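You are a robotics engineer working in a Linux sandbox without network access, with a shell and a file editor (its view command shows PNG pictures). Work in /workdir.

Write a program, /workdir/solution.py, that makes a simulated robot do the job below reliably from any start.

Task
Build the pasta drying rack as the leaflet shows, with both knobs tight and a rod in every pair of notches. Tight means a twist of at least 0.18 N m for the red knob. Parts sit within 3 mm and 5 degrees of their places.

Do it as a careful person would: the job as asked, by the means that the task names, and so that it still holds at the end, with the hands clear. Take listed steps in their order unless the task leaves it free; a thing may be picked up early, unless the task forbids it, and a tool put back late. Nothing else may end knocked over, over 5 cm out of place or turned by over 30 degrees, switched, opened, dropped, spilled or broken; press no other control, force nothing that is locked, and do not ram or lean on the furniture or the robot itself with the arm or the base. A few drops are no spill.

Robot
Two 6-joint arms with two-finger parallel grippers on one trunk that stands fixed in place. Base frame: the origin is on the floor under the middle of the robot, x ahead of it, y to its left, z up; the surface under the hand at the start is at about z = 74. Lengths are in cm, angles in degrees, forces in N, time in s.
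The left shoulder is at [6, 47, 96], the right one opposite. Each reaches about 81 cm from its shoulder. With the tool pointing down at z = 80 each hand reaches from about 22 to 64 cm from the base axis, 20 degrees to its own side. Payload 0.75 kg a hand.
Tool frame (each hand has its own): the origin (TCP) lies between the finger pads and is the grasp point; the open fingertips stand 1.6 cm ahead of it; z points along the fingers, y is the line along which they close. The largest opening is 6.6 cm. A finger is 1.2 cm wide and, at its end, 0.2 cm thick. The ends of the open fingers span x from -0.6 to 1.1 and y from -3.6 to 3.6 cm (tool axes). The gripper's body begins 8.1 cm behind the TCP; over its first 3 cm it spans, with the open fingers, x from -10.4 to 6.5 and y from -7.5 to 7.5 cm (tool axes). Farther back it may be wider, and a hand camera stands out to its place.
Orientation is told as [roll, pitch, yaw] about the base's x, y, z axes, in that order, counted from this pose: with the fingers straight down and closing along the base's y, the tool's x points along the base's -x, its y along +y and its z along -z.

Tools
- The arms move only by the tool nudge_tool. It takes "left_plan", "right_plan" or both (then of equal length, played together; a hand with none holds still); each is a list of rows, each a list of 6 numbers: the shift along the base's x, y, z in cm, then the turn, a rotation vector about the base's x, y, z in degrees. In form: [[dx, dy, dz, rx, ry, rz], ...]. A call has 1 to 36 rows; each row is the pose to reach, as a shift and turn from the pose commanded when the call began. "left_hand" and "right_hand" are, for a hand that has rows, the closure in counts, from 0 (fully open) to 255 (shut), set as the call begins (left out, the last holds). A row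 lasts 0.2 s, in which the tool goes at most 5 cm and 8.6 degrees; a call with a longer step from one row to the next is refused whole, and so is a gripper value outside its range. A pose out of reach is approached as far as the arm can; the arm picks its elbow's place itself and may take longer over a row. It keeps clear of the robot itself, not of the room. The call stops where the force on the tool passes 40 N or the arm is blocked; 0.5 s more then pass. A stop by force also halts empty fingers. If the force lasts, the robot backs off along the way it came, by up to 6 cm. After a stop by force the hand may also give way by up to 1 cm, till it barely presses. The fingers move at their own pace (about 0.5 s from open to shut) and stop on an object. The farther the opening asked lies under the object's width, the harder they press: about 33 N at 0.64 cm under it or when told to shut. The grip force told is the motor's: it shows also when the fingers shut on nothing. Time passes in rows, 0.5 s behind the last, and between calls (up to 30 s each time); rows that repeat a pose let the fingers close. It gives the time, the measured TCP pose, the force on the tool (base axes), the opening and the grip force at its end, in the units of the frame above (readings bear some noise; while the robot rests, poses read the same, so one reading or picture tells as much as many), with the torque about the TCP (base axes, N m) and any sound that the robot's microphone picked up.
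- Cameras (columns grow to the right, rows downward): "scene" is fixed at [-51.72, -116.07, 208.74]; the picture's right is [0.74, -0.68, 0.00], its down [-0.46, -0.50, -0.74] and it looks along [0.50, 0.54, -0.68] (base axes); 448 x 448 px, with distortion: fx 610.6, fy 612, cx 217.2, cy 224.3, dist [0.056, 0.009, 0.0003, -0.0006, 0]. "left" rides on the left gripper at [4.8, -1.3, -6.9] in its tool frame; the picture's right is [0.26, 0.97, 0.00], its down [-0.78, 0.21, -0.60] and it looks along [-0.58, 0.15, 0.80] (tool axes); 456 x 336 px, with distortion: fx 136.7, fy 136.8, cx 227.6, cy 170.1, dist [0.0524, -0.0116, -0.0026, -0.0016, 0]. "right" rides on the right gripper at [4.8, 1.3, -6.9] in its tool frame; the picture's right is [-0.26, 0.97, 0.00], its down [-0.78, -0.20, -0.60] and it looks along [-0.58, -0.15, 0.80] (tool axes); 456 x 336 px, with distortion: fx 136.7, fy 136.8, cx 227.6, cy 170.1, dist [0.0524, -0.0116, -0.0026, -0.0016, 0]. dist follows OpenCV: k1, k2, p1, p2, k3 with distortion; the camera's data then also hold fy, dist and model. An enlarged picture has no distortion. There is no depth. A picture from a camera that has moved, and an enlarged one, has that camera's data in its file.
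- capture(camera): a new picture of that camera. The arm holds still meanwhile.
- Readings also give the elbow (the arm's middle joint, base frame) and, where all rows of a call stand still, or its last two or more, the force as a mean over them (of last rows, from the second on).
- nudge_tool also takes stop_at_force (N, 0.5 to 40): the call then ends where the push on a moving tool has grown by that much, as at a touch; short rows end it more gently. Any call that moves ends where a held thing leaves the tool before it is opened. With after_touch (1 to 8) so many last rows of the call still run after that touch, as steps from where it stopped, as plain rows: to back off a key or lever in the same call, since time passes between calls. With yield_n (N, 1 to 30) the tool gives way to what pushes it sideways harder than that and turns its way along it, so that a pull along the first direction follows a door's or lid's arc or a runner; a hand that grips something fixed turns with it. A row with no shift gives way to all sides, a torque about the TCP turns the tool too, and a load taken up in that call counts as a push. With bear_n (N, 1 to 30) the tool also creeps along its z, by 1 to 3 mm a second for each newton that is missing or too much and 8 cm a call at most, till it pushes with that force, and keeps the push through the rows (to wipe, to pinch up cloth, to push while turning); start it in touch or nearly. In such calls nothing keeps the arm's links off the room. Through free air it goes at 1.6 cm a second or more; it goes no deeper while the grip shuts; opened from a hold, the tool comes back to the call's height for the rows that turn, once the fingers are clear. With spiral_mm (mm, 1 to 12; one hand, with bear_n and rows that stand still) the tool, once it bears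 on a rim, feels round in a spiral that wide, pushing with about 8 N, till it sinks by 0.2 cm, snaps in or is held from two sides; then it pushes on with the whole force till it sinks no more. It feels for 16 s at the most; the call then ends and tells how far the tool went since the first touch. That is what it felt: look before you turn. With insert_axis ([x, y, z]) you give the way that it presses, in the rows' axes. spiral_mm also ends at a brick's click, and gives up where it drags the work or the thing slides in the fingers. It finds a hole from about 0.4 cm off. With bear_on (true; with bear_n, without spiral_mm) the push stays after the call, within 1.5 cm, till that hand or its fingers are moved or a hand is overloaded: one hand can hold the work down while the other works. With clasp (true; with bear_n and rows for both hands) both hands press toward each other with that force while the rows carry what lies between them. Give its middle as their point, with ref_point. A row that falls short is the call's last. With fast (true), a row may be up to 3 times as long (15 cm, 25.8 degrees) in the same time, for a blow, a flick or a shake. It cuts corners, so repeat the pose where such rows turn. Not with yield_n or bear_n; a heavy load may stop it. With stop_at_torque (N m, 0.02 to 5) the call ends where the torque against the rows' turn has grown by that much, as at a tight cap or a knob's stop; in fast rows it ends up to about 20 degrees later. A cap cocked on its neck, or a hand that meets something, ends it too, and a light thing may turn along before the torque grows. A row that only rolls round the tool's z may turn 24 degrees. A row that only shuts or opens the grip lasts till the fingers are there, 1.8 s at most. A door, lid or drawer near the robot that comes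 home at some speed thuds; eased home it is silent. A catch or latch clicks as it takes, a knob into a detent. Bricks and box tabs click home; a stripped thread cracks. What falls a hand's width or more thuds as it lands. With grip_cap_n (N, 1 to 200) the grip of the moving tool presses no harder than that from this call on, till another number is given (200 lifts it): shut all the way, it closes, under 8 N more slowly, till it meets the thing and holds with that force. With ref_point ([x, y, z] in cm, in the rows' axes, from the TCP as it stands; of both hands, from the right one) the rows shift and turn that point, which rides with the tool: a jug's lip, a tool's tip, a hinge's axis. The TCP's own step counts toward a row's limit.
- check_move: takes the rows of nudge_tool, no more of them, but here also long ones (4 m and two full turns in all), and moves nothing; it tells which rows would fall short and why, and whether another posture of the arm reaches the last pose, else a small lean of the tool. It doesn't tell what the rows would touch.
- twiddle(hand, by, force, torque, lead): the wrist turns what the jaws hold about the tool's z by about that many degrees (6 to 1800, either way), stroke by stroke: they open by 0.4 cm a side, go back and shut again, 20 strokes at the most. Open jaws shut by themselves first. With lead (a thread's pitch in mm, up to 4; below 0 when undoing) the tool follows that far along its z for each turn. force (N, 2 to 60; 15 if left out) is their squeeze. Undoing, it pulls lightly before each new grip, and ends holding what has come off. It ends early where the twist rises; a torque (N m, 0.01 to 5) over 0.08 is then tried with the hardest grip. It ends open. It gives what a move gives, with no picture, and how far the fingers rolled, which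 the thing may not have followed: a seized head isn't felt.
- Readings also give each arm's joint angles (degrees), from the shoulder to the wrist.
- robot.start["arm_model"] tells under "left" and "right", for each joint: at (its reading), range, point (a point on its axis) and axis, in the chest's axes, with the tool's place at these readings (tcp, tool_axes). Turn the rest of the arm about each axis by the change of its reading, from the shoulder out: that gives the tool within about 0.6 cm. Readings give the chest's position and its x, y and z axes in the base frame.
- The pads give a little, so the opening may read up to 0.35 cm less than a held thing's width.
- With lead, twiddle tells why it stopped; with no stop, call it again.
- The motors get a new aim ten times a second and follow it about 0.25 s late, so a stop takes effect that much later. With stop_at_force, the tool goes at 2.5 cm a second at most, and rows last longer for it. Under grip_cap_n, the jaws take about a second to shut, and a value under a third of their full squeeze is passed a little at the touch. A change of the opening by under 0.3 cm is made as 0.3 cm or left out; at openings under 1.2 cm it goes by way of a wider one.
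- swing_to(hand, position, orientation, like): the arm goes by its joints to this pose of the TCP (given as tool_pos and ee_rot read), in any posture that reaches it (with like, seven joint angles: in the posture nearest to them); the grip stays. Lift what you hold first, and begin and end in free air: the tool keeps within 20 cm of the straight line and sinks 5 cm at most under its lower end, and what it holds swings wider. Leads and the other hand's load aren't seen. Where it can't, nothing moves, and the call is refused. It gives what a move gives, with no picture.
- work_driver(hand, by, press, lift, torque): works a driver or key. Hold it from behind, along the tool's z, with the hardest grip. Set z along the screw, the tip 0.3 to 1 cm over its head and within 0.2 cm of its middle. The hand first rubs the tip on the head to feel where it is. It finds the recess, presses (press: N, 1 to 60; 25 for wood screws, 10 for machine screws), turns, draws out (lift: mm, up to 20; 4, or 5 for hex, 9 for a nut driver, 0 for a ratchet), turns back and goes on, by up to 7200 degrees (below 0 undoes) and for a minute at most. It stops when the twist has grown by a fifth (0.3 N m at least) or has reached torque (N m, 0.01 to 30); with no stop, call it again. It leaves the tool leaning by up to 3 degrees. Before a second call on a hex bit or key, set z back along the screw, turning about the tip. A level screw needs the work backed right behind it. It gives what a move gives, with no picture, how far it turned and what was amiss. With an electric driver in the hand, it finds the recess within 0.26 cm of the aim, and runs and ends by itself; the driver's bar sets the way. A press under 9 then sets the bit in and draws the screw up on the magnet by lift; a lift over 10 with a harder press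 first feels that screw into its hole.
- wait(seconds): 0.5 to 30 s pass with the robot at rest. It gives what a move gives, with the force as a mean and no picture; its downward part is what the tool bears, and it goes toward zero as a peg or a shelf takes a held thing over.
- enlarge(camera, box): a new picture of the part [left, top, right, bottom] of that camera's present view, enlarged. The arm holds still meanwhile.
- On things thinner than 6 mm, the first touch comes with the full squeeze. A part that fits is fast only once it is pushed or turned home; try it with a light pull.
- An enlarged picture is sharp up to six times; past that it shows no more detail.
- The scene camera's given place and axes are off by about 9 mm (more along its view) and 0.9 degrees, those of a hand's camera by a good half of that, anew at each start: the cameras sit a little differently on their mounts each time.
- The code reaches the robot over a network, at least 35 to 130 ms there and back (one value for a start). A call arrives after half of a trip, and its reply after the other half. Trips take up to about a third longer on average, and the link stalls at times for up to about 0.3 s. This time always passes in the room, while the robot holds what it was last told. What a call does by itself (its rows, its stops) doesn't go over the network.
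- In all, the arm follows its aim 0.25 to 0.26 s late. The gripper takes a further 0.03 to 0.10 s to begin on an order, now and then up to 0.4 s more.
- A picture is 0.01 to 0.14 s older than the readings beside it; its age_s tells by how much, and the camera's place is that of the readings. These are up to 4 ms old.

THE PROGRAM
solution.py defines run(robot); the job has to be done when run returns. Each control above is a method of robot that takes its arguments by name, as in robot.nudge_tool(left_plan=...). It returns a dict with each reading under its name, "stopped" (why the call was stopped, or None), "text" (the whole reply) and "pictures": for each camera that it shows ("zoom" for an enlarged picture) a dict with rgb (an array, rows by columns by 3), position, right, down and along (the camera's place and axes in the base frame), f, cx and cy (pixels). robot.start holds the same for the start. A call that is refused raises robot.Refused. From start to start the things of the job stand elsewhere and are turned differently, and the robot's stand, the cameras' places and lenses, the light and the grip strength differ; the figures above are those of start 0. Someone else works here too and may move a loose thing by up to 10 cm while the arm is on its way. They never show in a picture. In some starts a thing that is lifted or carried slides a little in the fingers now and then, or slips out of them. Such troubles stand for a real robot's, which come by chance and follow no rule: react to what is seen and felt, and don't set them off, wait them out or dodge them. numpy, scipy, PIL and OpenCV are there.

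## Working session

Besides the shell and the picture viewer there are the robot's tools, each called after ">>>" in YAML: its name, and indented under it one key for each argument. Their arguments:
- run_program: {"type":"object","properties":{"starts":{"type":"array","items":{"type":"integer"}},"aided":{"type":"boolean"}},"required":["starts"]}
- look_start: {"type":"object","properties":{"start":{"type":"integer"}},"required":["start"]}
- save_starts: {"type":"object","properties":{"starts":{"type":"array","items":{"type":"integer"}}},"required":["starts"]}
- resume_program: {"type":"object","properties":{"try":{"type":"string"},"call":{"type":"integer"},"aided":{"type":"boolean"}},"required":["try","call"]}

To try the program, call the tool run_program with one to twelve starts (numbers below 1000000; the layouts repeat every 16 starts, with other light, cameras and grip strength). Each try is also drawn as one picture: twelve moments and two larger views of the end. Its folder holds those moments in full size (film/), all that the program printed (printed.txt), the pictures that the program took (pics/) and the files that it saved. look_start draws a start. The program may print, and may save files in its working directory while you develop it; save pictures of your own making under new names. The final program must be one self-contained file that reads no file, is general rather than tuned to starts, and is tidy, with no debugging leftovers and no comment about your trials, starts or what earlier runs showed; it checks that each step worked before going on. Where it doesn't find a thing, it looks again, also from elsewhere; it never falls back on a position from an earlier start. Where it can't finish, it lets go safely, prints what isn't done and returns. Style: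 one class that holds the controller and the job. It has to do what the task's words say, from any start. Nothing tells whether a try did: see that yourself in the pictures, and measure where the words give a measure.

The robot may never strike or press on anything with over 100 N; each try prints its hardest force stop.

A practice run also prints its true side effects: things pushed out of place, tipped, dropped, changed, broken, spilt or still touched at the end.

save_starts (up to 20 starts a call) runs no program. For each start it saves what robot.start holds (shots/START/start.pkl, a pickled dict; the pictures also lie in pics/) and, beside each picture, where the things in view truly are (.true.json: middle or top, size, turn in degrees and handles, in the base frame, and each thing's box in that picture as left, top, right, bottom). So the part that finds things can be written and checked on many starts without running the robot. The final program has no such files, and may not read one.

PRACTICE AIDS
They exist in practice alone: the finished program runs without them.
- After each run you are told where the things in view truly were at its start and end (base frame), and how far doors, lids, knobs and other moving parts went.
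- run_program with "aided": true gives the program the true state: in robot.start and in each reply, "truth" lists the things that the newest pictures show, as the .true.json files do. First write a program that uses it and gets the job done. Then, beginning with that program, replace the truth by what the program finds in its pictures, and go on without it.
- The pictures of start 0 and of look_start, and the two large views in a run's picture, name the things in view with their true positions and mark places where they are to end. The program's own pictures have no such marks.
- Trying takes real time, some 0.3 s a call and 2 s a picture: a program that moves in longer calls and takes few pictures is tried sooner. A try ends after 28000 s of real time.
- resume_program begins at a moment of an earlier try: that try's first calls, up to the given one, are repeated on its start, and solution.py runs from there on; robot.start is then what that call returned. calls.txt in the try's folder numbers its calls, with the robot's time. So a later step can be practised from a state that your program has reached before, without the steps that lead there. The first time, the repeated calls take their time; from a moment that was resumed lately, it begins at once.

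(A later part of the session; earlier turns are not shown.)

View /tmp/m.png

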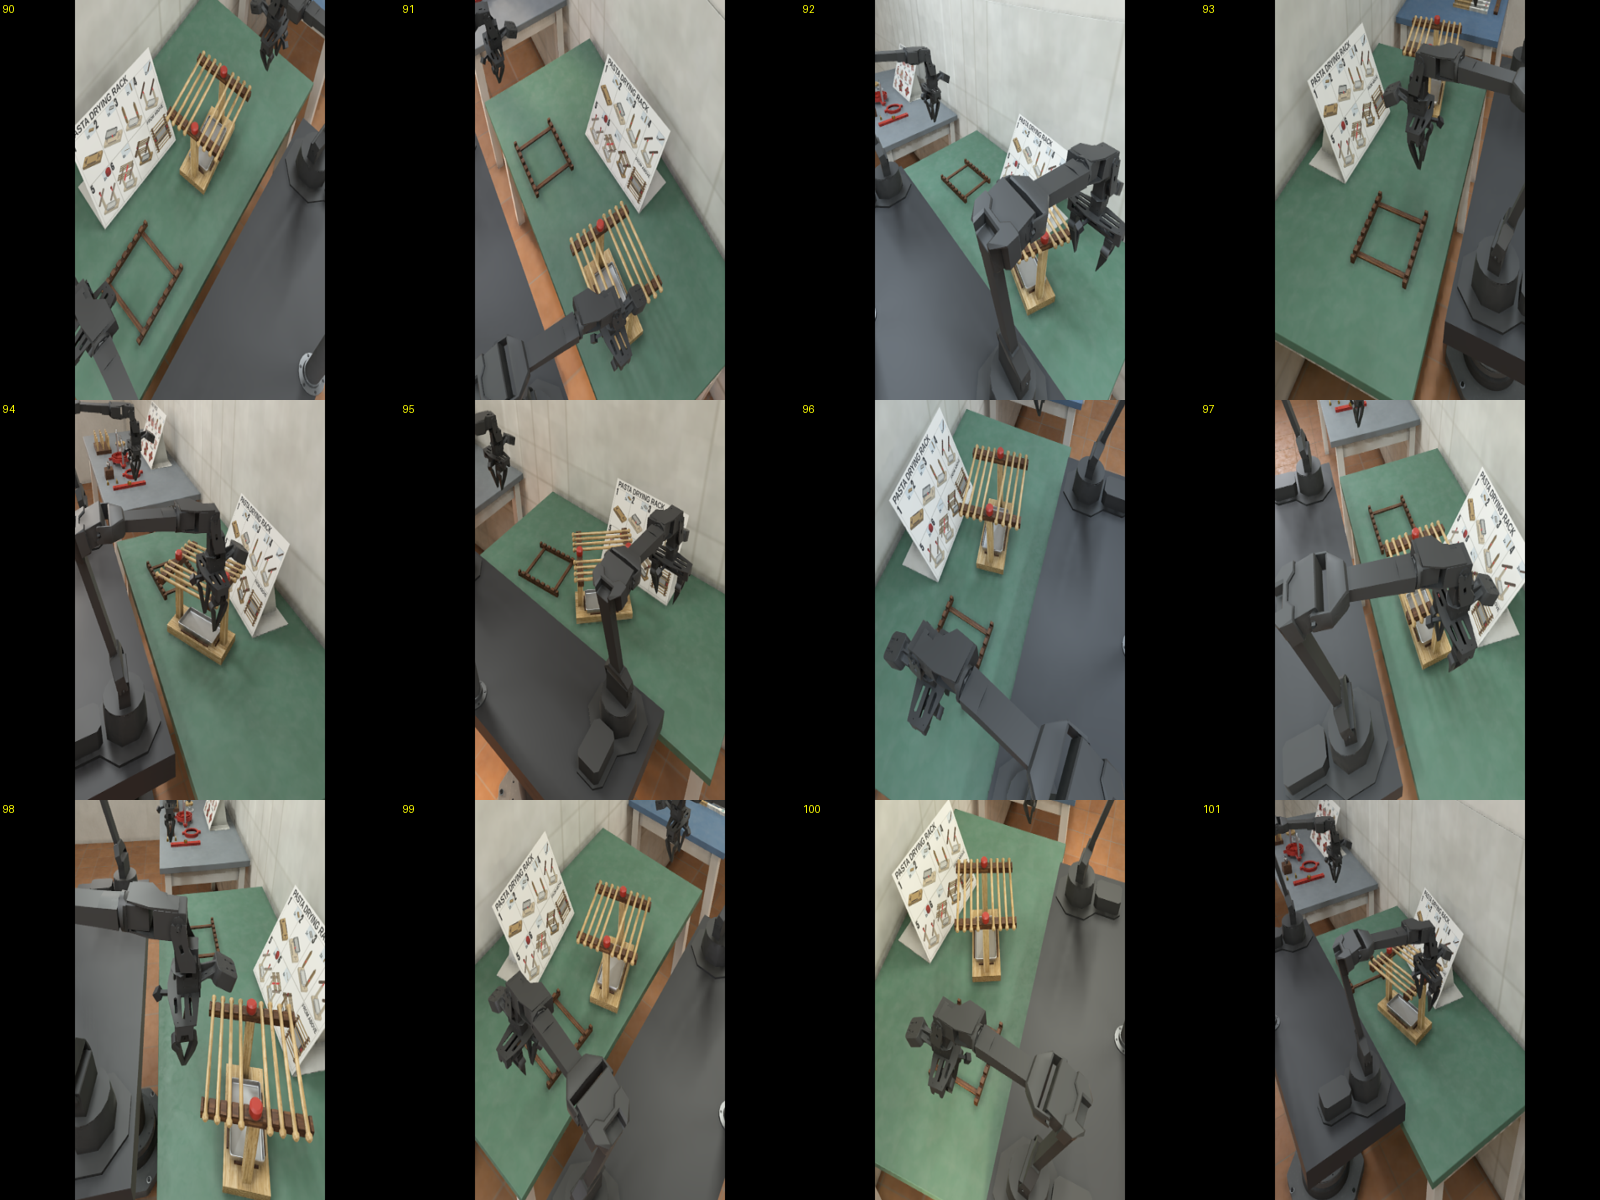

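```bash
cd /workdir; ls; ls runs | tail -20; cmp solution.py rack.py && echo same; wc -l src/*.py
```

```text
__pycache__
dev
pics
rack.py
runs
shots
solution.py
src
start0
tab.py
058_start73
058_start85
058_start87
059_start206
059_start207
059_start215
059_start238
059_start87
060_start100
060_start101
060_start90
060_start91
060_start92
060_start93
060_start94
060_start95
060_start96
060_start97
060_start98
060_start99
same
   169 src/a_head.py
    30 src/b_init.py
    69 src/b_models.py
   185 src/c_vision.py
    38 src/d_kin.py
   140 src/e_state.py
   161 src/f_motion.py
   192 src/g_plan.py
   218 src/h_survey.py
   356 src/i_grasp.py
   158 src/j_site.py
   334 src/k_job.py
  2050 total
```

```bash
cd /workdir; cat src/k_job.py
```

```text
    # ------------------------------------------------------------------ fitting the parts

    def target(self, seat):
        """Where a seat truly is, by the measured poses of the parts that it rests on."""
        poses = [self.where(on.part) @ invert(on.pose) @ seat.pose for on in seat.on]
        if len(poses) == 1:
            return poses[0]
        a, b = (poses[0] @ shift(z=SOCKET_X))[:3, 3], (poses[1] @ shift(z=-SOCKET_X))[:3, 3]
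        pose = advance(poses[0], np.r_[(a + b) / 2 - poses[0][:3, 3], np.cross(poses[0][:3, 2], (a - b) / np.linalg.norm(a - b))])
        return pose @ shift(z=(invert(pose) @ self.where(self.base) @ seat.pose)[2, 3] / 2)

    def misfit(self, seat):
        """How far a seat's part is from its place. A tray that rides on a rail and a rod that sticks out count more."""
        marks, target = np.array(MARKS[seat.kind]), self.target(seat)
        misses = carry(self.where(seat.part), marks) - carry(target, marks)
        axial = misses @ target[:3, 2]
        return max(np.linalg.norm(misses, axis=1).max(), {"tray": 3 * axial.max(), "rod": 1.7 * abs(axial[0])}.get(seat.kind, 0))

    def look_at_rack(self, view):
        """Measures the rack's frame in a picture. Tells for each of its parts whether it showed."""
        moves = [(self.base, (0.04, 0.04, 0.003), (0.03, 0.03, 0.15), None)]
        for seat in self.seats[:5]:
            if seat.part:
                moves.append((seat.part, 0.005, (0.1, 0.1, 0.3) if seat.kind == "upright" else 0.05, self.where(seat.part)))
        return {move[0].name: seen for move, seen in zip(moves, self.follow(view, moves))}

    def look_at_part(self, view, part):
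        """Measures a part in its seat. Tells whether it showed there."""
        return self.track(view, part, *SEATED[part.kind], self.where(part))

    def look_at_seat(self, seat):
        """Measures the held part and what it is to rest on, in one picture."""
        seen = self.look_at_rack(self.in_hand(self.right))
        if True not in seen.values() or all(seen[on.part.name] is False for on in seat.on):
            raise RuntimeError(f"{seat.on[0].part.name} is not where it was")
        if not self.holds_well(self.right):
            raise RuntimeError(f"{self.right.load.name} has slid in the fingers")

    def hover(self, seat, height, offset=(0, 0, 0)):
        """The tool's pose with the held part some height over its seat."""
        return shift(*seat.aim_off + (0, 0, height)) @ self.target(seat) @ invert(self.right.load.pose) @ shift(*offset)

    def height(self, seat):
        """How high the held part is over its seat."""
        return gap(self.hover(seat, 0), self.where(self.right))[2]

    def push(self, arm, point, force):
        """Presses down with a force at a point of the tool, then eases off."""
        aim = arm.aim
        lead = self.give(arm, arm.joints, point, (0, 0, -force))
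        if force and self.play(arm, [aim + lead * share for share in (0.33, 0.67, 1, 1)]):
            self.play(arm, [aim])

    def line_up(self, seat):
        """Brings the held part to where it almost touches its seat. Returns its leading point, in the tool's frame."""
        arm, way = self.right, FITTING[seat.kind]
        tip = carry(arm.load.pose, np.array([way.tip]))[0]
        self.settle(arm, self.hover(seat, way.clear + 0.8), tip, (0.15, 0.15, 0.3), way.degrees, 2)
        self.look_at_seat(seat)
        self.settle(arm, self.hover(seat, way.entry + 0.35), tip, (way.play, way.play, 0.22), way.degrees, 5)
        return tip

    def engaged(self, seat):
        """Whether a tenon that sticks is in its hole, so that drawing it out would lift the other part along."""
        self.in_hand(self.right)
        miss = gap(self.target(seat), self.where(self.right.load))
        return miss[2] < FITTING[seat.kind].entry - 0.6 and np.linalg.norm(miss[3:5]) < np.radians(4)

    def lower_into(self, seat):
        """Lowers the held part into its seat. Tells whether it went in."""
        arm, way, tip = self.right, FITTING[seat.kind], self.line_up(seat)
        tenon = way.entry > 1.5
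        for height in [way.entry - 0.7] * tenon + [way.last]:
            self.glide(arm, self.hover(seat, height), 0.25, free=False)
            if self.height(seat) > height + 0.3 and not way.force:
                self.glide(arm, self.hover(seat, height - 0.15), 0.25, free=False)
            hindered = self.height(seat) > height + 0.4
            if hindered and height > 0 and seat.kind == "bearer":  # on top of the tenon, a push would only tip it
                return False
            if hindered:
                self.push(arm, tip, way.force / 2)
            if hindered and not (self.engaged(seat) if tenon and height < 0 else self.height(seat) < height + 0.4):
                return False
        if way.force:
            self.push(arm, tip, way.force)
            if self.height(seat) > way.last + 0.4:
                self.push(arm, tip, 1.8 * way.force)
        else:
            self.settle(arm, self.hover(seat, way.last), tip, (0.09, 0.09, 0.4), 1, 3)
        return True

    def start_thread(self, seat):
        """Sets the held knob on its stud and turns it a little. Tells whether a light pull lifts the bearer along."""
        arm, knob, bearer = self.right, self.right.load, seat.on[0].part
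        self.line_up(seat)
        self.raise_by(arm, 0.3 - self.height(seat), 0.15, free=False)
        self.roll(arm, np.degrees(arm.aim[5]) + 69, 23)
        rolled = turn("z", gap(self.where(knob), self.target(seat))[5])
        self.reframe(knob, rolled)
        for _ in range(3):
            if self.height(seat) < STUD + 0.35:
                self.glide(arm, self.hover(seat, STUD + 0.6), 0.3)
        view = self.photograph(arm)
        self.look_at_load(arm, view)
        known, lying, fits = self.cov.copy(), bearer.pose, []
        lift = self.where(bearer)[:3, :3].T @ gap(self.hover(seat, CAUGHT), self.where(arm))[:3]
        self.loosen(bearer, (0.1, 0.1, 0.15), 1)
        for bearer.pose in (lying @ shift(*lift), lying):
            fits += filter(None, [self.sight(view, bearer)])
        self.cov, fit = known, max(fits, key=lambda each: each.quality + each.weakest, default=None)
        if fit and (invert(fit.pose) @ self.relation(knob, arm.camera)[0])[2, 3] > BEARER_TOP + STUD + 0.1:
            self.reframe(knob, invert(rolled))
            return False
        self.glide(arm, self.hover(seat, CAUGHT - 0.15), 0.3, free=False)
        self.push(arm, (0, 0, 0), FITTING["knob"].force)
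        return True

    def insert(self, seat, beyond):
        """One try at getting the held part into its seat, aimed so much farther from the camera. Tells whether it went in."""
        arm, way = self.right, FITTING[seat.kind]
        away = (self.target(seat) - self.where(arm.camera))[:3, 3] * (1, 1, 0)
        seat.aim_off = beyond * away / np.linalg.norm(away)
        views = [self.hover(seat, way.clear + 1.2, np.multiply(way.view, (1, side, 1))) for side in (1, -1)]
        self.glide(arm, min(views, key=lambda pose: np.linalg.norm(pose[:3, 3] - SHOULDER["right"])))
        self.look_at_seat(seat)
        if self.start_thread(seat) if seat.kind == "knob" else self.lower_into(seat):
            return True
        self.raise_by(arm, way.clear + 1.2 - self.height(seat))
        return False

    def slip_in(self, seat):
        """Sets the tray down on the corner next to the fingers, draws that corner up against the rails, and lowers the rest."""
        arm, tray = self.right, self.right.load
        sides = np.sign(invert(tray.pose)[:2, 3])
        corner = shift(*sides * (9, 5))

        def held(short, height, tilt=(3.5, 2)):
            lean = spin("x", -tilt[0] * sides[1]) @ spin("y", tilt[1] * sides[0])
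            return self.target(seat) @ corner @ shift(*-sides * short, height) @ lean @ invert(tray.pose @ corner)

        self.glide(arm, held((0.7, 3), 2))
        self.look_at_seat(seat)
        self.settle(arm, held(0.7, 0.9), (tray.pose @ corner)[:3, 3], (0.15, 0.15, 0.25))
        self.glide(arm, held(0.7, 0), 0.25, free=False)
        high = np.clip(gap(held(0.7, 0), self.where(arm))[2], 0, 0.3)  # sticking joints leave the corner up
        if high > 0.1:
            self.glide(arm, held(0.7, -high), 0.25, free=False)
        lead = self.give(arm, arm.joints, FINGERTIP, self.target(seat)[:3, :2] @ sides * 1.3)
        lead = gap(self.where(arm), self.forward(arm.name, arm.joints + arm.bias + lead))
        for goal in (held(-0.25, -0.08 - high), held(-0.25, -0.15 - high, (1, 1.5))):
            self.glide(arm, advance(goal, lead), 0.12, free=False)
        self.glide(arm, self.where(arm), free=False)
        self.loosen(self.base, (0.3, 0.3, 0), (0, 0, 1))

    def fit_part(self, seat):
        """Puts the part in the right hand into its seat."""
        arm, part = self.right, self.right.load
        slack = 0.9 if seat.kind == "tray" else 0.2  # a fingertip may come to rest on a rail
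        cost, joints, symmetry = self.placings(arm, seat.kind, self.target(seat), invert(part.pose)[None], self.obstacles(), slack)
        if not np.isfinite(cost[0]):
            raise RuntimeError(f"{part.name} can't be fitted as it is held")
        self.reframe(part, invert(symmetry[0]))
        self.withdraw(self.left)
        self.travel(arm, joints[0])
        if seat.kind == "tray":
            self.slip_in(seat)
        elif not any(self.insert(seat, beyond) for beyond in BEYOND.get(seat.kind, np.zeros(4))):
            raise RuntimeError(f"{part.name} does not go in")
        support = seat.on[0].part
        self.put(part, support, invert(self.where(support)) @ self.target(seat) @ shift(z=CAUGHT * (seat.kind == "knob")), 0.02, 0.05)
        seat.part, part.seat, arm.load = part, seat, None

    def regrip(self, seat, degrees):
        """Winds the open hand round a knob to an angle and grips it again. Returns how high the knob stands over its bearer."""
        arm, knob = self.right, seat.part
        self.set_fingers(arm, 4.0)
        self.roll(arm, degrees, 23)
        view = self.photograph(arm)
        self.look_at_rack(view)
        if not self.look_at_part(view, knob) or np.linalg.norm(gap(self.target(seat), self.where(knob))[:2]) > 0.35:
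            raise RuntimeError(f"{knob.name} is not on its stud")
        self.reframe(knob, turn("z", gap(self.where(knob), self.where(arm) @ TOOL_DOWN)[5]))
        self.settle(arm, self.where(knob) @ shift(z=1.95) @ TOOL_DOWN, (0, 0, 1), (0.1, 0.1, 0.25), 1.2, 3)
        self.set_fingers(arm, 0)
        return gap(self.target(seat), self.where(knob))[2]

    def wring(self, twist):
        """Turns a gripped knob on slowly, by so little that it stays between slipping fingers. Tells whether the twist came."""
        return not self.roll(self.right, np.degrees(self.right.aim[5]) + 34, 4, stop_at_torque=twist)

    def tighten(self, seat):
        """Screws a knob down stroke by stroke, wrings it until the wrist has felt it tight, and turns its bearer square again."""
        arm, bearer, down, wrings = self.right, seat.on[0], False, []
        if arm.gripping:
            self.roll(arm, STROKE, 23, stop_at_torque=0.12)
        else:
            joints = self.placings(arm, "knob", self.target(seat), self.grasps["knob"].poses[:1], self.obstacles(seat.part))[1]
            self.travel(arm, joints[0], 4.0)
        for _ in range(30):
            height = self.regrip(seat, 37 * len(wrings) % 280 - STROKE)  # how well the fingers hold varies round the knob
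            if sum(wrings) >= (2 if len(wrings) < 8 else 1):
                skew = np.degrees(gap(self.where(self.base) @ bearer.pose, self.where(bearer.part))[5])
                self.roll(arm, np.degrees(arm.aim[5]) + np.clip(skew, -4, 0), 4)
                return
            if down and height < 0.25:
                felt = self.wring(max(TWIST_AIM - 0.01 * len(wrings), TWIST_ENOUGH))
                down = felt or any(wrings) or arm.twist > 0.08 or arm.opening < 2.7
                wrings += [felt] * bool(down)
            else:
                down = not self.roll(arm, STROKE, 23 if height > 0.15 else 12, stop_at_torque=0.12) or height < 0.08
        raise RuntimeError(f"{seat.part.name} does not get tight")

    def fill(self, seat):
        """Fetches the handiest part of a seat's kind, fits it, lets go and sees that it sits."""
        def effort(part):
            self.level(part)
            if part.parent in self.arms or self.middle(part)[2] > TABLE_Z + 3:
                return -1 - (part.parent in self.arms)
            return min(self.pickings(arm, part.kind, self.where(part), self.obstacles(part)).min() for arm in self.arms)

        if not seat.part:
            loose = [part for part in self.parts if part.kind == seat.kind and not part.seat and not part.lost]
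            if not loose:
                raise RuntimeError(f"no loose {seat.kind} is in sight")
            part = min(loose, key=effort)
            self.fetch(part, self.wanted(seat, self.target(seat), self.obstacles(part)), self.where(self.base))
            self.fit_part(seat)
        if seat.kind == "knob":
            self.tighten(seat)
        seat.done = True
        if self.right.gripping:
            self.release(self.right)
            view = self.look_over(self.middle(seat.part), 11) if seat.kind == "tray" else self.photograph(self.right)
            self.loosen(seat.part, *SEATED[seat.kind], self.where(seat.part))
            self.look_at_rack(view)
            if self.look_at_part(view, seat.part) is False or self.misfit(seat) > MISFIT:
                raise RuntimeError(f"{seat.part.name} seems not to sit")

    def inspect(self):
        """Looks the rack over from above, and empties the seats whose parts are gone or don't sit."""
        filled = [seat for seat in self.seats if seat.part]
        top = self.where(self.base) @ shift(z=BASE_TOP + (POST_LENGTH + 2) * (len(filled) > 1))
        looks = []
        for x, yaw in ((SOCKET_X - 2, 60), (2 - SOCKET_X, -60)):
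            view = self.look_over((top @ shift(x))[:3, 3], 10, yaw)
            looks.append(self.look_at_rack(view))
            looks[-1].update({seat.part.name: self.look_at_part(view, seat.part) for seat in filled if seat.kind in ("knob", "rod")})
        if not any(True in look.values() for look in looks):
            raise RuntimeError("the rack is not where it was")
        for seat in filled[::-1]:
            part, seen = seat.part, [look[seat.part.name] for look in looks]
            gone = False in seen and True not in seen
            fast = seat.kind == "knob" and seat.done or any(on is seat for other in self.seats if other.part for on in other.on)
            leeway = {"knob": STUD, "rod": 0.2, "tray": 1.0 * (len(filled) > 1)}.get(seat.kind, 0)  # for what is hard to see
            if not fast and (gone or self.misfit(seat) > MISFIT + leeway):
                self.attach(part, None)
                seat.part, seat.done, part.seat, part.lost, part.fallen = None, False, None, gone, gone

    # ------------------------------------------------------------------ the job

    def lay_loads_aside(self):
        for arm in self.arms:
            if arm.load:
                self.attempt(lambda: self.lay_aside(arm, self.where(self.base)))

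    def recover(self):
        """After a setback: frees the hands, and looks anew for the base, the loose parts and those in their seats."""
        for arm in self.arms:
            if arm.gripping and not arm.load:
                self.release(arm)
        for arm in self.arms:
            self.withdraw(arm)
            if arm.load and not self.attempt(lambda: self.in_hand(arm)):  # it may hang low or hide the view
                self.attempt(lambda: self.lay_aside(arm, self.where(self.base)))
        views = self.survey(offset=(0, 0, 4, -3)[self.stalls % 4])
        if self.table is not None:
            self.find_base(views)
        if any(seat.part for seat in self.seats):
            self.inspect()
        self.take_stock(views)
        for part in self.parts:
            if part.fallen and not part.lost and part.parent is None and part.kind in TUMBLED:
                self.identify(part, part.spot, [self.look_over(self.middle(part), 7)])
        if self.stalls > 1:
            self.lay_loads_aside()

    def assemble(self):
        """Does what is left of the leaflet's steps, and checks the whole."""
        if not self.seats[1].part or self.stalls > 1 and self.site_cost(self.where(self.base)) == np.inf:
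            self.prepare_site()
        for seat in self.seats:
            if not seat.done:
                self.fill(seat)
        self.inspect()
        if not all(seat.done for seat in self.seats):
            raise RuntimeError("a part has left its seat")

    def attempt(self, *steps):
        """Runs steps until one meets a setback of whatever kind. Tells whether all went through."""
        try:
            for step in steps:
                step()
            return True
        except Exception as setback:
            print(f"Setback: {setback}")
            return False

    def clear_hands(self):
        self.lay_loads_aside()
        for arm in self.arms:
            if arm.gripping and not arm.load:
                self.attempt(lambda: self.release(arm))
        for arm in self.arms:
            self.attempt(lambda: self.withdraw(arm))

    def carry_on(self, steps):
        """Runs steps, and after each setback recovers and assembles on, for as long as the rack keeps growing."""
        furthest = 0
        while self.stalls < 8 and not self.attempt(*steps):
            done, steps = sum(seat.done for seat in self.seats), [self.recover, self.assemble]
            self.stalls, furthest = 1 + self.stalls * (done <= furthest), max(done, furthest)
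        self.clear_hands()

    def build(self):
        for arm in self.arms:
            self.anchor(arm)
        self.attempt(lambda: self.take_stock(self.survey()))
        self.carry_on([self.recover] * any(part.lost for part in self.parts) + [self.assemble])
        missing = [seat.kind for seat in self.seats if not seat.done]
        print(f"Not done: {', '.join(missing)}" if missing else "The rack is built.")


def run(robot):
    RackBuilder(robot).build()
```

```bash
cd /workdir; cat dev/wrap.py; cat dev/dbg.py; cat src/a_head.py; cat runs/060_start98/printed.txt; ls runs/060_start98 | head -30; ls runs/060_start98/pics | wc -l
```

```text
import sys; sys.path.insert(0,'/workdir/dev')
from dbg import *
def run(robot):
    b=Dbg(robot)
    try: b.build()
    except Exception: b.log(traceback.format_exc()); print('EXC')
    b.flush()
import os; os.environ['OMP_NUM_THREADS']=os.environ['OPENBLAS_NUM_THREADS']='1'
import sys; sys.path[:0]=['/workdir','/workdir/dev']
from rack import *
import pickle,time,traceback
np.set_printoptions(linewidth=220,suppress=True,precision=2)
cv2.setNumThreads(1)
def tw(t): return np.r_[t[:3],np.degrees(t[3:])]
class Dbg(RackBuilder):
    last=None; n=0; t=0; npic=0; logf=None; cur=None; truth=None
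    def log(s,*a):
        if s.logf is None: s.logf=open('log.txt','a')
        print(f'[{s.n} {s.t:.0f}s]',*a,file=s.logf,flush=True)
    def call(s,tool,**k):
        s.n+=1; r=super().call(tool,**k); s.last=r if 'time' in r else s.last
        if 'time' in r: s.t=r['time']
        if r.get('truth'): s.truth=r['truth']
        extra=[l for l in r['text'].split('\n') if not l.startswith(('left_','right_','chest','time','right joints','left joints','stops so'))] if tool!='enlarge' else []
        if extra: s.log('REPLY',tool,extra)
        return r
    def flush(s):
        if s.cur is not None: cv2.imwrite(f'v{s.cur.id:03d}.jpg',s.cur.canvas[...,::-1],[1,88]); s.cur=None
    def photograph(s,arm,points=None):
        s.flush(); v=super().photograph(arm,points); s.npic+=1; v.id=s.npic; v.canvas=np.clip(255*(v.image/255)**0.8,0,255).astype(np.uint8); s.cur=v
        with open('views.pkl','ab') as fh: pickle.dump((v.id,v.arm.name,v.image.round().astype(np.uint8),v.green,v.focal,v.centre,v.joints,s.cov.astype(np.float32),[(x.pose,x.parent and x.parent.name,x.lost,getattr(x,'bias',None),getattr(x,'opening',None)) for x in s.things]),fh)
        cv2.putText(v.canvas,f'{v.id} c{s.n}',(3,12),0,0.45,(255,255,0)); return v
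    def accept(s,view,thing,f):
        before=s.relation(thing,view.arm.camera,view)[0]; ok=super().accept(view,thing,f)
        if f is not None:
            s.log('  v',view.id,thing.name,'OK' if ok else 'BAD',f'q={f.quality:.2f}/{f.weakest:.2f} n={f.count}','d',tw(to_twist(invert(before)@f.pose)))
            for q,w in zip(s.project(view,carry(f.pose,f.edges.points)),f.weight): cv2.circle(view.canvas,(int(q[0]*8),int(q[1]*8)),6,(0,255,255) if w>0.4 else (255,0,0),-1,cv2.LINE_AA,3)
            if view is not s.cur: s.flush(); s.cur=view
        return ok
    def drive(s,arm,path,*a,**k):
        t=s.t; ok=super().drive(arm,path,*a,**k)
        s.log(' drive',arm.name,len(path),f'{s.t-t:.1f}s','' if ok else 'FAILED','at',s.where(arm)[:3,3],'miss',tw(gap(s.where(arm),s.forward(arm.name,path[-1]))),'q',np.degrees(path[-1]-arm.joints-arm.bias),'F',s.last[arm.name+'_wrist_force'],'o',arm.opening)
        return ok
    def play(s,arm,aims,**k):
        a0=arm.aim; ok=super().play(arm,aims,**k)
        if not ok: s.log('PLAYFAIL from',np.degrees(a0),'at',np.degrees(arm.joints),'to',np.degrees(aims[-1]))
        return ok
    def start_thread(s,seat):
        ok=super().start_thread(seat); s.log('THREAD',ok,tw(gap(s.target(seat),s.where(s.right.load)))); return ok
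    def roll(s,arm,*a,**k):
        ok=super().roll(arm,*a,**k); s.log(' rolled',ok,round(np.degrees(arm.joints[5])),'twist',round(arm.twist,2),'o',arm.opening,'z',round(s.where(arm)[2,3],2)); return ok
    def regrip(s,seat,a):
        h=super().regrip(seat,a); s.log(' regrip',round(h,2),s.angle(seat) if s.truth else ''); return h
    def angle(b,seat):
        p=b.middle(seat.part); out=[]
        for name in ('red knob','notched bearer'):
            c=[t for t in b.truth if t['name']==name and np.hypot(*(np.array(t['centre'])-p)[:2])<2 and t['centre'][2]>90]
            out.append(c[0]['yaw'] if c else np.nan)
        return 'ANGLE %g'%((out[0]-out[1])%360)
    def lower_into(s,seat):
        ok=super().lower_into(seat); d=(s.target(seat)-s.where(s.right.camera))[:2,3]; d/=np.linalg.norm(d)
        e=(carry(s.where(s.right.load),np.array([FITTING[seat.kind].tip]))-carry(s.target(seat),np.array([FITTING[seat.kind].tip])))[0]
        s.log('LOWERED',seat.kind,ok,tw(gap(s.target(seat),s.where(s.right.load))),'radial',np.array([e[:2]@d,e[1]*d[0]-e[0]*d[1]])); return ok
    def settle(s,arm,goal,point=FINGERTIP,*a,**k):
        ok=super().settle(arm,goal,point,*a,**k); s.log(' settled',ok,tw(gap(s.where(arm)@shift(*point),goal@shift(*point)))); return ok
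    def push(s,arm,point,force):
        super().push(arm,point,force); s.log(' pushed',force,s.where(arm)[:3,3],s.last[arm.name+'_wrist_force'])
    def fill(s,seat):
        s.log('FILL',seat.kind); super().fill(seat); s.log('FILLED',seat.part.name,f'{s.misfit(seat):.2f}',tw(gap(s.target(seat),s.where(seat.part)))); s.dump(f'f{sum(x.part is not None for x in s.seats):02d}.pkl'); s.truth and s.log('TRUE',[(t['name'],t['centre']) for t in s.truth if t['centre'][2]>90 or t['name']=='rack base'])
    def close_on(s,arm,part,index):
        s.log('GRASP',arm.name,part.name,index); super().close_on(arm,part,index); s.log(' gripped',arm.opening)
    def lay_down(s,arm,pose,j):
        s.log('LAY',arm.name,arm.load.name,pose[:3,3]); super().lay_down(arm,pose,j)
    def slide_base(s,site):
        s.log('SLIDE',tw(to_twist(site))); super().slide_base(site); s.log('SLID',tw(gap(site,s.where(s.base))))
    def prepare_site(s):
        super().prepare_site(); s.dump('f00.pkl')
    def attempt(s,*steps):
        try:
            for st in steps: st()
            return True
        except (RuntimeError,ValueError,s.robot.Refused) as e:
            s.log('SETBACK',repr(e),[f.name for f in traceback.extract_tb(e.__traceback__) if 'rack' in f.filename]); s.dump(f'set{s.n}.pkl'); s.nset=getattr(s,'nset',0)+1
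            if s.nset<5: print(s.n,e)
            return False
    def inspect(s):
        s.log('INSPECT'); super().inspect()
        for x in s.seats:
            if x.part: s.log(' seat',x.part.name,f'{s.misfit(x):.2f}','own',tw(gap(s.target(x),s.where(x.part)))[:3],'base',tw(to_twist(invert(s.where(s.base)@x.pose)@s.where(x.part))))
        s.log('INSPECTED',sum(x.done for x in s.seats),'lost',[p.name for p in s.parts if p.lost])
    def wring(s,f):
        t=super().wring(f); s.log('WRUNG',t,round(f,2),'twist',round(s.right.twist,2),'o',s.right.opening,'grip',s.last['right_grip_force']); return t
    def take_stock(s,views):
        first=s.table is None; super().take_stock(views); s.report(); s.dump('stock.pkl' if first else f'stock{s.n}.pkl')
    def rating(s,part,views):
        r=super().rating(part,views)
        if r>0.25: s.log('  rating',part.name,round(r,2),s.middle(part))
        return r
    def realign(s,view,part):
        m=s.middle(part); ok=super().realign(view,part)
        if ok: s.log('REALIGNED',part.name,s.middle(part)-m)
        return ok
    def find_again(s,view,part):
        try: super().find_again(view,part)
        finally: s.log('  AGAIN',view and view.id,part.name,'%.2f'%RackBuilder.rating(s,part,[view]) if view else '')
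    def report(s):
        for a in s.arms: s.log(a.name,'bias',np.degrees(a.bias),'sd',np.degrees(np.sqrt(np.diag(s.cov)[a.slot])),'cam',a.camera.pose[:3,3])
        for p in s.parts:
            W=s.where(p); ax=W[:3,2 if p.kind in('rod','upright') else 0]
            s.log(p.name,'LOST' if p.lost else '',s.middle(p),round(np.degrees(np.arctan2(ax[1],ax[0])),1),'on',p.parent and p.parent.name)
    def dump(s,name,**extra):
        d={k:v for k,v in s.__dict__.items() if k not in('robot','logf','cur','shapes','grasps','last','lastfit')}; d['extra']=extra
        pickle.dump(d,open(name,'wb')); s.log('DUMP',name,'call',s.n)
    @classmethod
    def load(c,name,robot=None):
        s=c.__new__(c); s.__dict__.update(pickle.load(open(name,'rb'))); s.robot=robot; s.shapes=s.part_shapes(); s.grasps=s.part_grasps()
        if not hasattr(s,'seats'): s.base=s.parts[0]; s.seats=s.rack_seats(); s.reserved=np.zeros(MAP_X.shape,bool)
        old=s.seats; s.seats=s.rack_seats()
        for a,c in zip(old,s.seats):
            c.part=a.part; c.done=getattr(a,'done',a.part is not None)
            if a.part: a.part.seat=c
        for p in s.parts: p.shape=s.shapes[p.kind]; p.fallen=getattr(p,'fallen',False); p.spot=getattr(p,'spot',None); p.misses=getattr(p,'misses',0)
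        s.stalls=getattr(s,'stalls',0)
        for a in s.arms: a.gripping=getattr(a,'gripping',False); a.usual_green=getattr(a,'usual_green',a.green)
        if robot: s.last=robot.start; s.note(robot.start)
        return s
    def scene_shot(s,name,p,half=37):
        if not hasattr(s,'scam'): s.scam={k:v for k,v in s.call('capture',camera='scene')['pictures']['scene'].items() if k!='rgb'}
        c=s.scam; d=p-np.array(c['position']); z=d@c['along']; u=c['cx']+c['f']*(d@c['right'])/z; v=c['cy']+c['f']*(d@c['down'])/z
        im=s.call('enlarge',camera='scene',box=[int(u-half),int(v-half),int(u+half),int(v+half)])['pictures']['zoom']['rgb']; cv2.imwrite(f's_{name}.png',im[...,::-1])
    def st(s,t,seat,part): s.log(t,tw(gap(s.target(seat),s.where(part))),'F',s.last['right_wrist_force'],'M',s.last['right_moment'],'q6',round(np.degrees(s.right.joints[5]),1),'o',s.right.opening)
    def slip_in(s,seat):
        s.log('SLIP'); g=s.glide
        def glide(arm,goal,*a,**k):
            ok=g(arm,goal,*a,**k)
            sides=np.sign(invert(arm.load.pose)[:2,3]); e=to_twist(invert(s.target(seat)@shift(*sides*(9,5)))@s.where(arm.load)@shift(*sides*(9,5)))
            s.log('CORNER short',-e[:2]*sides,'h %.2f'%e[2],'rot',np.degrees(e[3:])); return ok
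        s.glide=glide
        try: super().slip_in(seat)
        finally: del s.glide
    def misfit(s,seat):
        if seat.kind=='tray': s.log('TRAY',tw(to_twist(invert(s.target(seat))@s.where(seat.part))),'h',carry(invert(s.target(seat))@s.where(seat.part),np.array(MARKS['tray']))[:,2])
        return super().misfit(seat)
def auto(robot,pattern):
    import glob
    q=np.radians(np.delete(robot.start['right_joint angles'],2))
    def d(f):
        x=pickle.load(open(f,'rb')); return np.abs(x['right'].joints-q).max()+0.001*abs(x['t']-robot.start['time'])
    f=min(glob.glob('/workdir/runs/'+pattern),key=d); assert d(f)<0.03,'no matching state'
    return Dbg.load(f,robot)
"""Builds the pasta drying rack: tray, uprights, bearers, knobs and rods, in the leaflet's order.

Every part has a small 3-D model whose edges are fitted to the hand cameras' pictures. One Kalman
filter holds the poses of the parts together with the joint offsets and camera mounts of both arms,
so the arms calibrate themselves while they work. Lengths are in cm, angles in radians unless named
otherwise, and a pose is a 4x4 matrix.
"""
from itertools import islice
from types import SimpleNamespace

import cv2
import numpy as np
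from scipy.linalg import eigvalsh
from scipy.sparse.csgraph import shortest_path
from scipy.spatial.transform import Rotation

HANDS = ("right", "left")
TABLE_Z, PLATFORM_X, PLATFORM_Z, PLATFORM_MARGIN = 74.0, 16.5, 83.5, 2.0
SHOULDER = {"right": np.array([6.0, -47.0, 96.0]), "left": np.array([6.0, 47.0, 96.0])}
UPPER_ARM, FOREARM, HAND, ELBOW_BEND = np.hypot(30, 5.955), 30.0, 20.0, np.arctan2(5.955, 30)
JOINT_LIMITS = np.radians([[-100, -60, 2, -172, -102, -172], [100, 69, 172, 172, 123, 172]])
JOINT_SIGNS = {"right": np.ones(6), "left": np.array([-1, 1, 1, -1, 1, -1])}
JOINT_STICTION = np.radians([0.12, 0.73, 0.34, 0.12, 0.2, 0.15])
SMALLEST_STEP = np.radians([0.11, 0.05, 0.05, 0.06, 0.06, 0.1])
JOINT_STIFFNESS = 100 * np.array([43, 265, 300, 10, 37, 10.0])  # N cm per radian
TUCKED = np.radians([-10, 85])  # shoulder and elbow with the hand high and drawn in
JOINT_LEVERS = np.array([45, 45, 35, 15, 20, 10])
TOOL_DOWN = np.diag([-1.0, 1.0, -1.0, 1.0])
MAX_OPENING = 6.6
FINGERTIP = np.array([0.3, 0.0, 1.46])
APPROACH, RELEASE, FORK, SITE_LIMIT = 6.0, 1.1, 0.8, 40
TOUCH = 25  # N; beyond what the joints' friction makes of the force reading
PICTURE = np.array([456, 336])
CELL = 1 / 3
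MAP_X, MAP_Y = np.meshgrid(np.arange(14, 92, CELL), np.arange(-95, 85, CELL), indexing="ij")

PINE, WALNUT, RED, STEEL, BLACK, ANY, GREEN = range(7)

BASE_TOP, SOCKET_X, SOCKET_HALF = 2.6, 11.5, 1.03
POST_LENGTH, FOOT_TENON, HEAD_TENON, STUD = 17.0, 2.0, 1.72, 0.8
BEARER_TOP, NOTCH_FLOOR, NOTCH_HALF = 1.8, 0.9, 0.55
NOTCHES = (3.2, 6.0, 8.8, 11.6)
ROD_RADIUS, BEAD_RADIUS = 0.5, 0.73
CAUGHT = 0.55  # a knob's height over its bearer once the thread has taken

# Rough hulls for keeping clear: the corners of a box, and a radius round it.
HULLS = {"base": ((-14, -6.5, 0), (14, 6.5, 2.9), 0.0), "tray": ((-9, -5, 0), (9, 5, 1.8), 0.0),
         "upright": ((-1.3, -1.3, -2), (1.3, 1.3, 19.2), 0.0), "bearer": ((-12.9, -1.3, 0), (12.9, 1.3, 1.8), 0.0),
         "knob": ((-0.4, -0.4, 1.1), (0.4, 0.4, 1.1), 1.15), "rod": ((0, 0, -14), (0, 0, 14), 0.55)}
# Fitting: the leading point; its height over the seat where it is just clear, where the close fit begins and where it is
# let go; how well to aim; where to look from; and how hard to press.
FITTING = {kind: SimpleNamespace(**dict(zip("tip clear entry last play degrees view force".split(), values)))
           for kind, *values in (
    ("upright", (0, 0, -FOOT_TENON), FOOT_TENON, FOOT_TENON, -0.1, 0.08, 0.7, (0, 0, -3), 10),
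    ("bearer", (0, 0, 0), BEARER_TOP + STUD, HEAD_TENON, -0.1, 0.08, 0.7, (0, 4, 0), 10),
    ("knob", (0, 0, 0), STUD, STUD, CAUGHT, 0.06, 1.0, (-2.5, 0, 0), 4),
    ("rod", (0, 0, 0), 1.0, 1.0, 0.15, 0.13, 0.45, (0, 0, -1), 0))}
# How much farther from the camera each try aims, since a socket looks too near from the side.
BEYOND = {"upright": (0.17, 0.0, 0.38, 0.17), "bearer": (0.0, 0.12, 0.0, -0.12)}
# How far, and by how many degrees, a part may have slid in the fingers and still be fitted.
SLID = {"tray": (2.5, 15), "upright": (2.5, 12), "bearer": (1, 12), "knob": (0.4, 5), "rod": (3, 15)}
# The points by which a part's seat is judged.
MARKS = {"tray": [(9, 0, 0), (-9, 0, 0), (0, 5, 0), (0, -5, 0)], "upright": [(0, 0, 0), (0, 0, 5)], "bearer": [(5, 0, 0), (-5, 0, 0)],
         "knob": [(0, 0, 0), (0, 0, 2)], "rod": [(0, 0, SOCKET_X), (0, 0, -SOCKET_X)]}
# How far askew a part may sit in the fingers, in degrees about the tool's axes; flat faces lie square to the pads.
ASKEW = {"tray": (3, 3, 1.5), "upright": (0.35, 3, 0.5), "bearer": (0.35, 3, 0.5), "knob": (3, 3, 1.5), "rod": (3, 3, 0.35)}
SLIPPED = {kind: ((0.4, 0.1, 0.4), np.add(degrees, (0.3, 1, 0.5))) for kind, degrees in ASKEW.items()}
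# How loosely a part lies in its seat: shifts and degrees, in its own axes.
SEATED = {"tray": ((0.2, 0.2, 0.1), (1.5, 0.8, 0.7)), "upright": ((0.03, 0.03, 0.06), (0.7, 0.7, 1)),
          "bearer": ((0.04, 0.04, 0.06), (0.5, 0.3, 1.2)), "knob": ((0.03, 0.03, 0.08), 0.2), "rod": ((0.04, 0.04, 0.15), 0.15)}
MISFIT = 0.45
STROKE = 160  # degrees either way
TWIST_ENOUGH, TWIST_AIM = 0.22, 0.28  # N m; a weak grip may slip short of the aim
PART_COUNTS = {"base": 1, "tray": 1, "upright": 2, "bearer": 2, "knob": 2, "rod": 8}


def shift(x=0.0, y=0.0, z=0.0):
    """Pose(s) of a pure translation."""
    place = np.stack(np.broadcast_arrays(x, y, z), -1)
    pose = np.tile(np.eye(4), place.shape[:-1] + (1, 1))
    pose[..., :3, 3] = place
    return pose


def turn(axis, angle):
    """Pose(s) of a rotation about the x, y or z axis."""
    i, j = {"x": (1, 2), "y": (2, 0), "z": (0, 1)}[axis]
    pose = np.tile(np.eye(4), np.shape(angle) + (1, 1))
    pose[..., i, i] = pose[..., j, j] = np.cos(angle)
    pose[..., j, i] = np.sin(angle)
    pose[..., i, j] = -np.sin(angle)
    return pose


def spin(axis, degrees):
    return turn(axis, np.radians(degrees))


def invert(pose):
    return np.linalg.inv(pose)


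def carry(pose, points):
    """Points of a frame, told in the frame that the pose(s) are given in."""
    return points @ np.swapaxes(pose[..., :3, :3], -1, -2) + pose[..., None, :3, 3]


def to_pose(twist):
    """Pose from a shift and a rotation vector."""
    pose = shift(*twist[:3])
    pose[:3, :3] = cv2.Rodrigues(np.array(twist[3:], float))[0]
    return pose


def to_twist(pose):
    return np.r_[pose[:3, 3], Rotation.from_matrix(pose[:3, :3]).as_rotvec()]


def gap(start, end):
    """Shift and turn, in the base's axes, that lead from one pose to another."""
    return np.r_[end[:3, 3] - start[:3, 3], Rotation.from_matrix(end[:3, :3] @ start[:3, :3].T).as_rotvec()]


def advance(pose, step):
    """The pose after a shift and turn given in the base's axes."""
    moved = to_pose(step) @ pose
    moved[:3, 3] = pose[:3, 3] + step[:3]
    return moved


def adjoint(pose):
    """Matrix that takes a small twist from a frame to its parent frame."""
    matrix = np.zeros((6, 6))
    matrix[:3, :3] = matrix[3:, 3:] = pose[:3, :3]
    matrix[:3, 3:] = np.cross(pose[:3, 3], pose[:3, :3].T).T
    return matrix


def variance(shifts, degrees):
    """Covariance of a twist from the standard deviations of its shifts and turns."""
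    return np.diag(np.r_[np.broadcast_to(shifts, 3), np.radians(np.broadcast_to(degrees, 3))] ** 2)


def upright_tool(x, y, z, yaw=0.0, lean=0.0):
    """Pose(s) of a tool that points down, turned by `yaw` and leaning forward by `lean` degrees."""
    return shift(x, y, z) @ spin("z", yaw) @ spin("y", -np.asarray(lean)) @ TOOL_DOWN


def ramp(value, zero, one):
    return np.clip((value - zero) / (one - zero), 0, 1)


# How each part shows from above: material, half length, half width, and the ways it can lie on the table.
LYING = {"base": (PINE, 14, 6.5, [np.eye(4)]), "tray": (STEEL, 9, 5, [np.eye(4)]),
         "upright": (PINE, 10.3, 1.3, [shift(z=1.3) @ spin("y", a) @ shift(z=-z) for a in (90, -90) for z in (7.5, 9.2)]),
         "bearer": (WALNUT, 12.9, 1.3, [np.eye(4)]),
         "knob": (RED, 1.4, 1.4, [np.eye(4)]),
         "rod": (PINE, 14.6, 0.5, [shift(z=1.3) @ spin("y", 90)])}
# Further ways in which a part can lie after a fall.
TUMBLED = {"tray": [shift(z=BASE_TOP + 0.2)],
           "bearer": [shift(z=z) @ spin("x", a) @ shift(z=-0.9) for a, z in ((90, 1.3), (180, 0.9), (270, 1.3))],
           "knob": [shift(z=2.2) @ spin("x", 180), *(shift(z=1.5) @ spin("z", range(0, 360, 30)) @ spin("y", 90) @ shift(z=-1.1))]}
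SYMMETRY = {kind: spin("z", np.arange(0, 360, step))
            for kind, step in dict(base=180, tray=180, upright=90, bearer=180, knob=30, rod=30).items()}
SYMMETRY["rod"] = np.vstack([SYMMETRY["rod"], spin("x", 180) @ SYMMETRY["rod"]])
# The ways in which a load can shift and pivot between the pads, in the tool's frame.
PIVOTS = np.array([shift(x, 0, 0.8) @ spin("y", pitch) @ shift(z=-0.8) for x in (-1.5, 0, 1.5) for pitch in range(-60, 61, 10)])


Setback: bearer 1 slipped out of the right hand
The rack is built.
calls.txt
film
film.png
pics
printed.txt
solution.py
406
```

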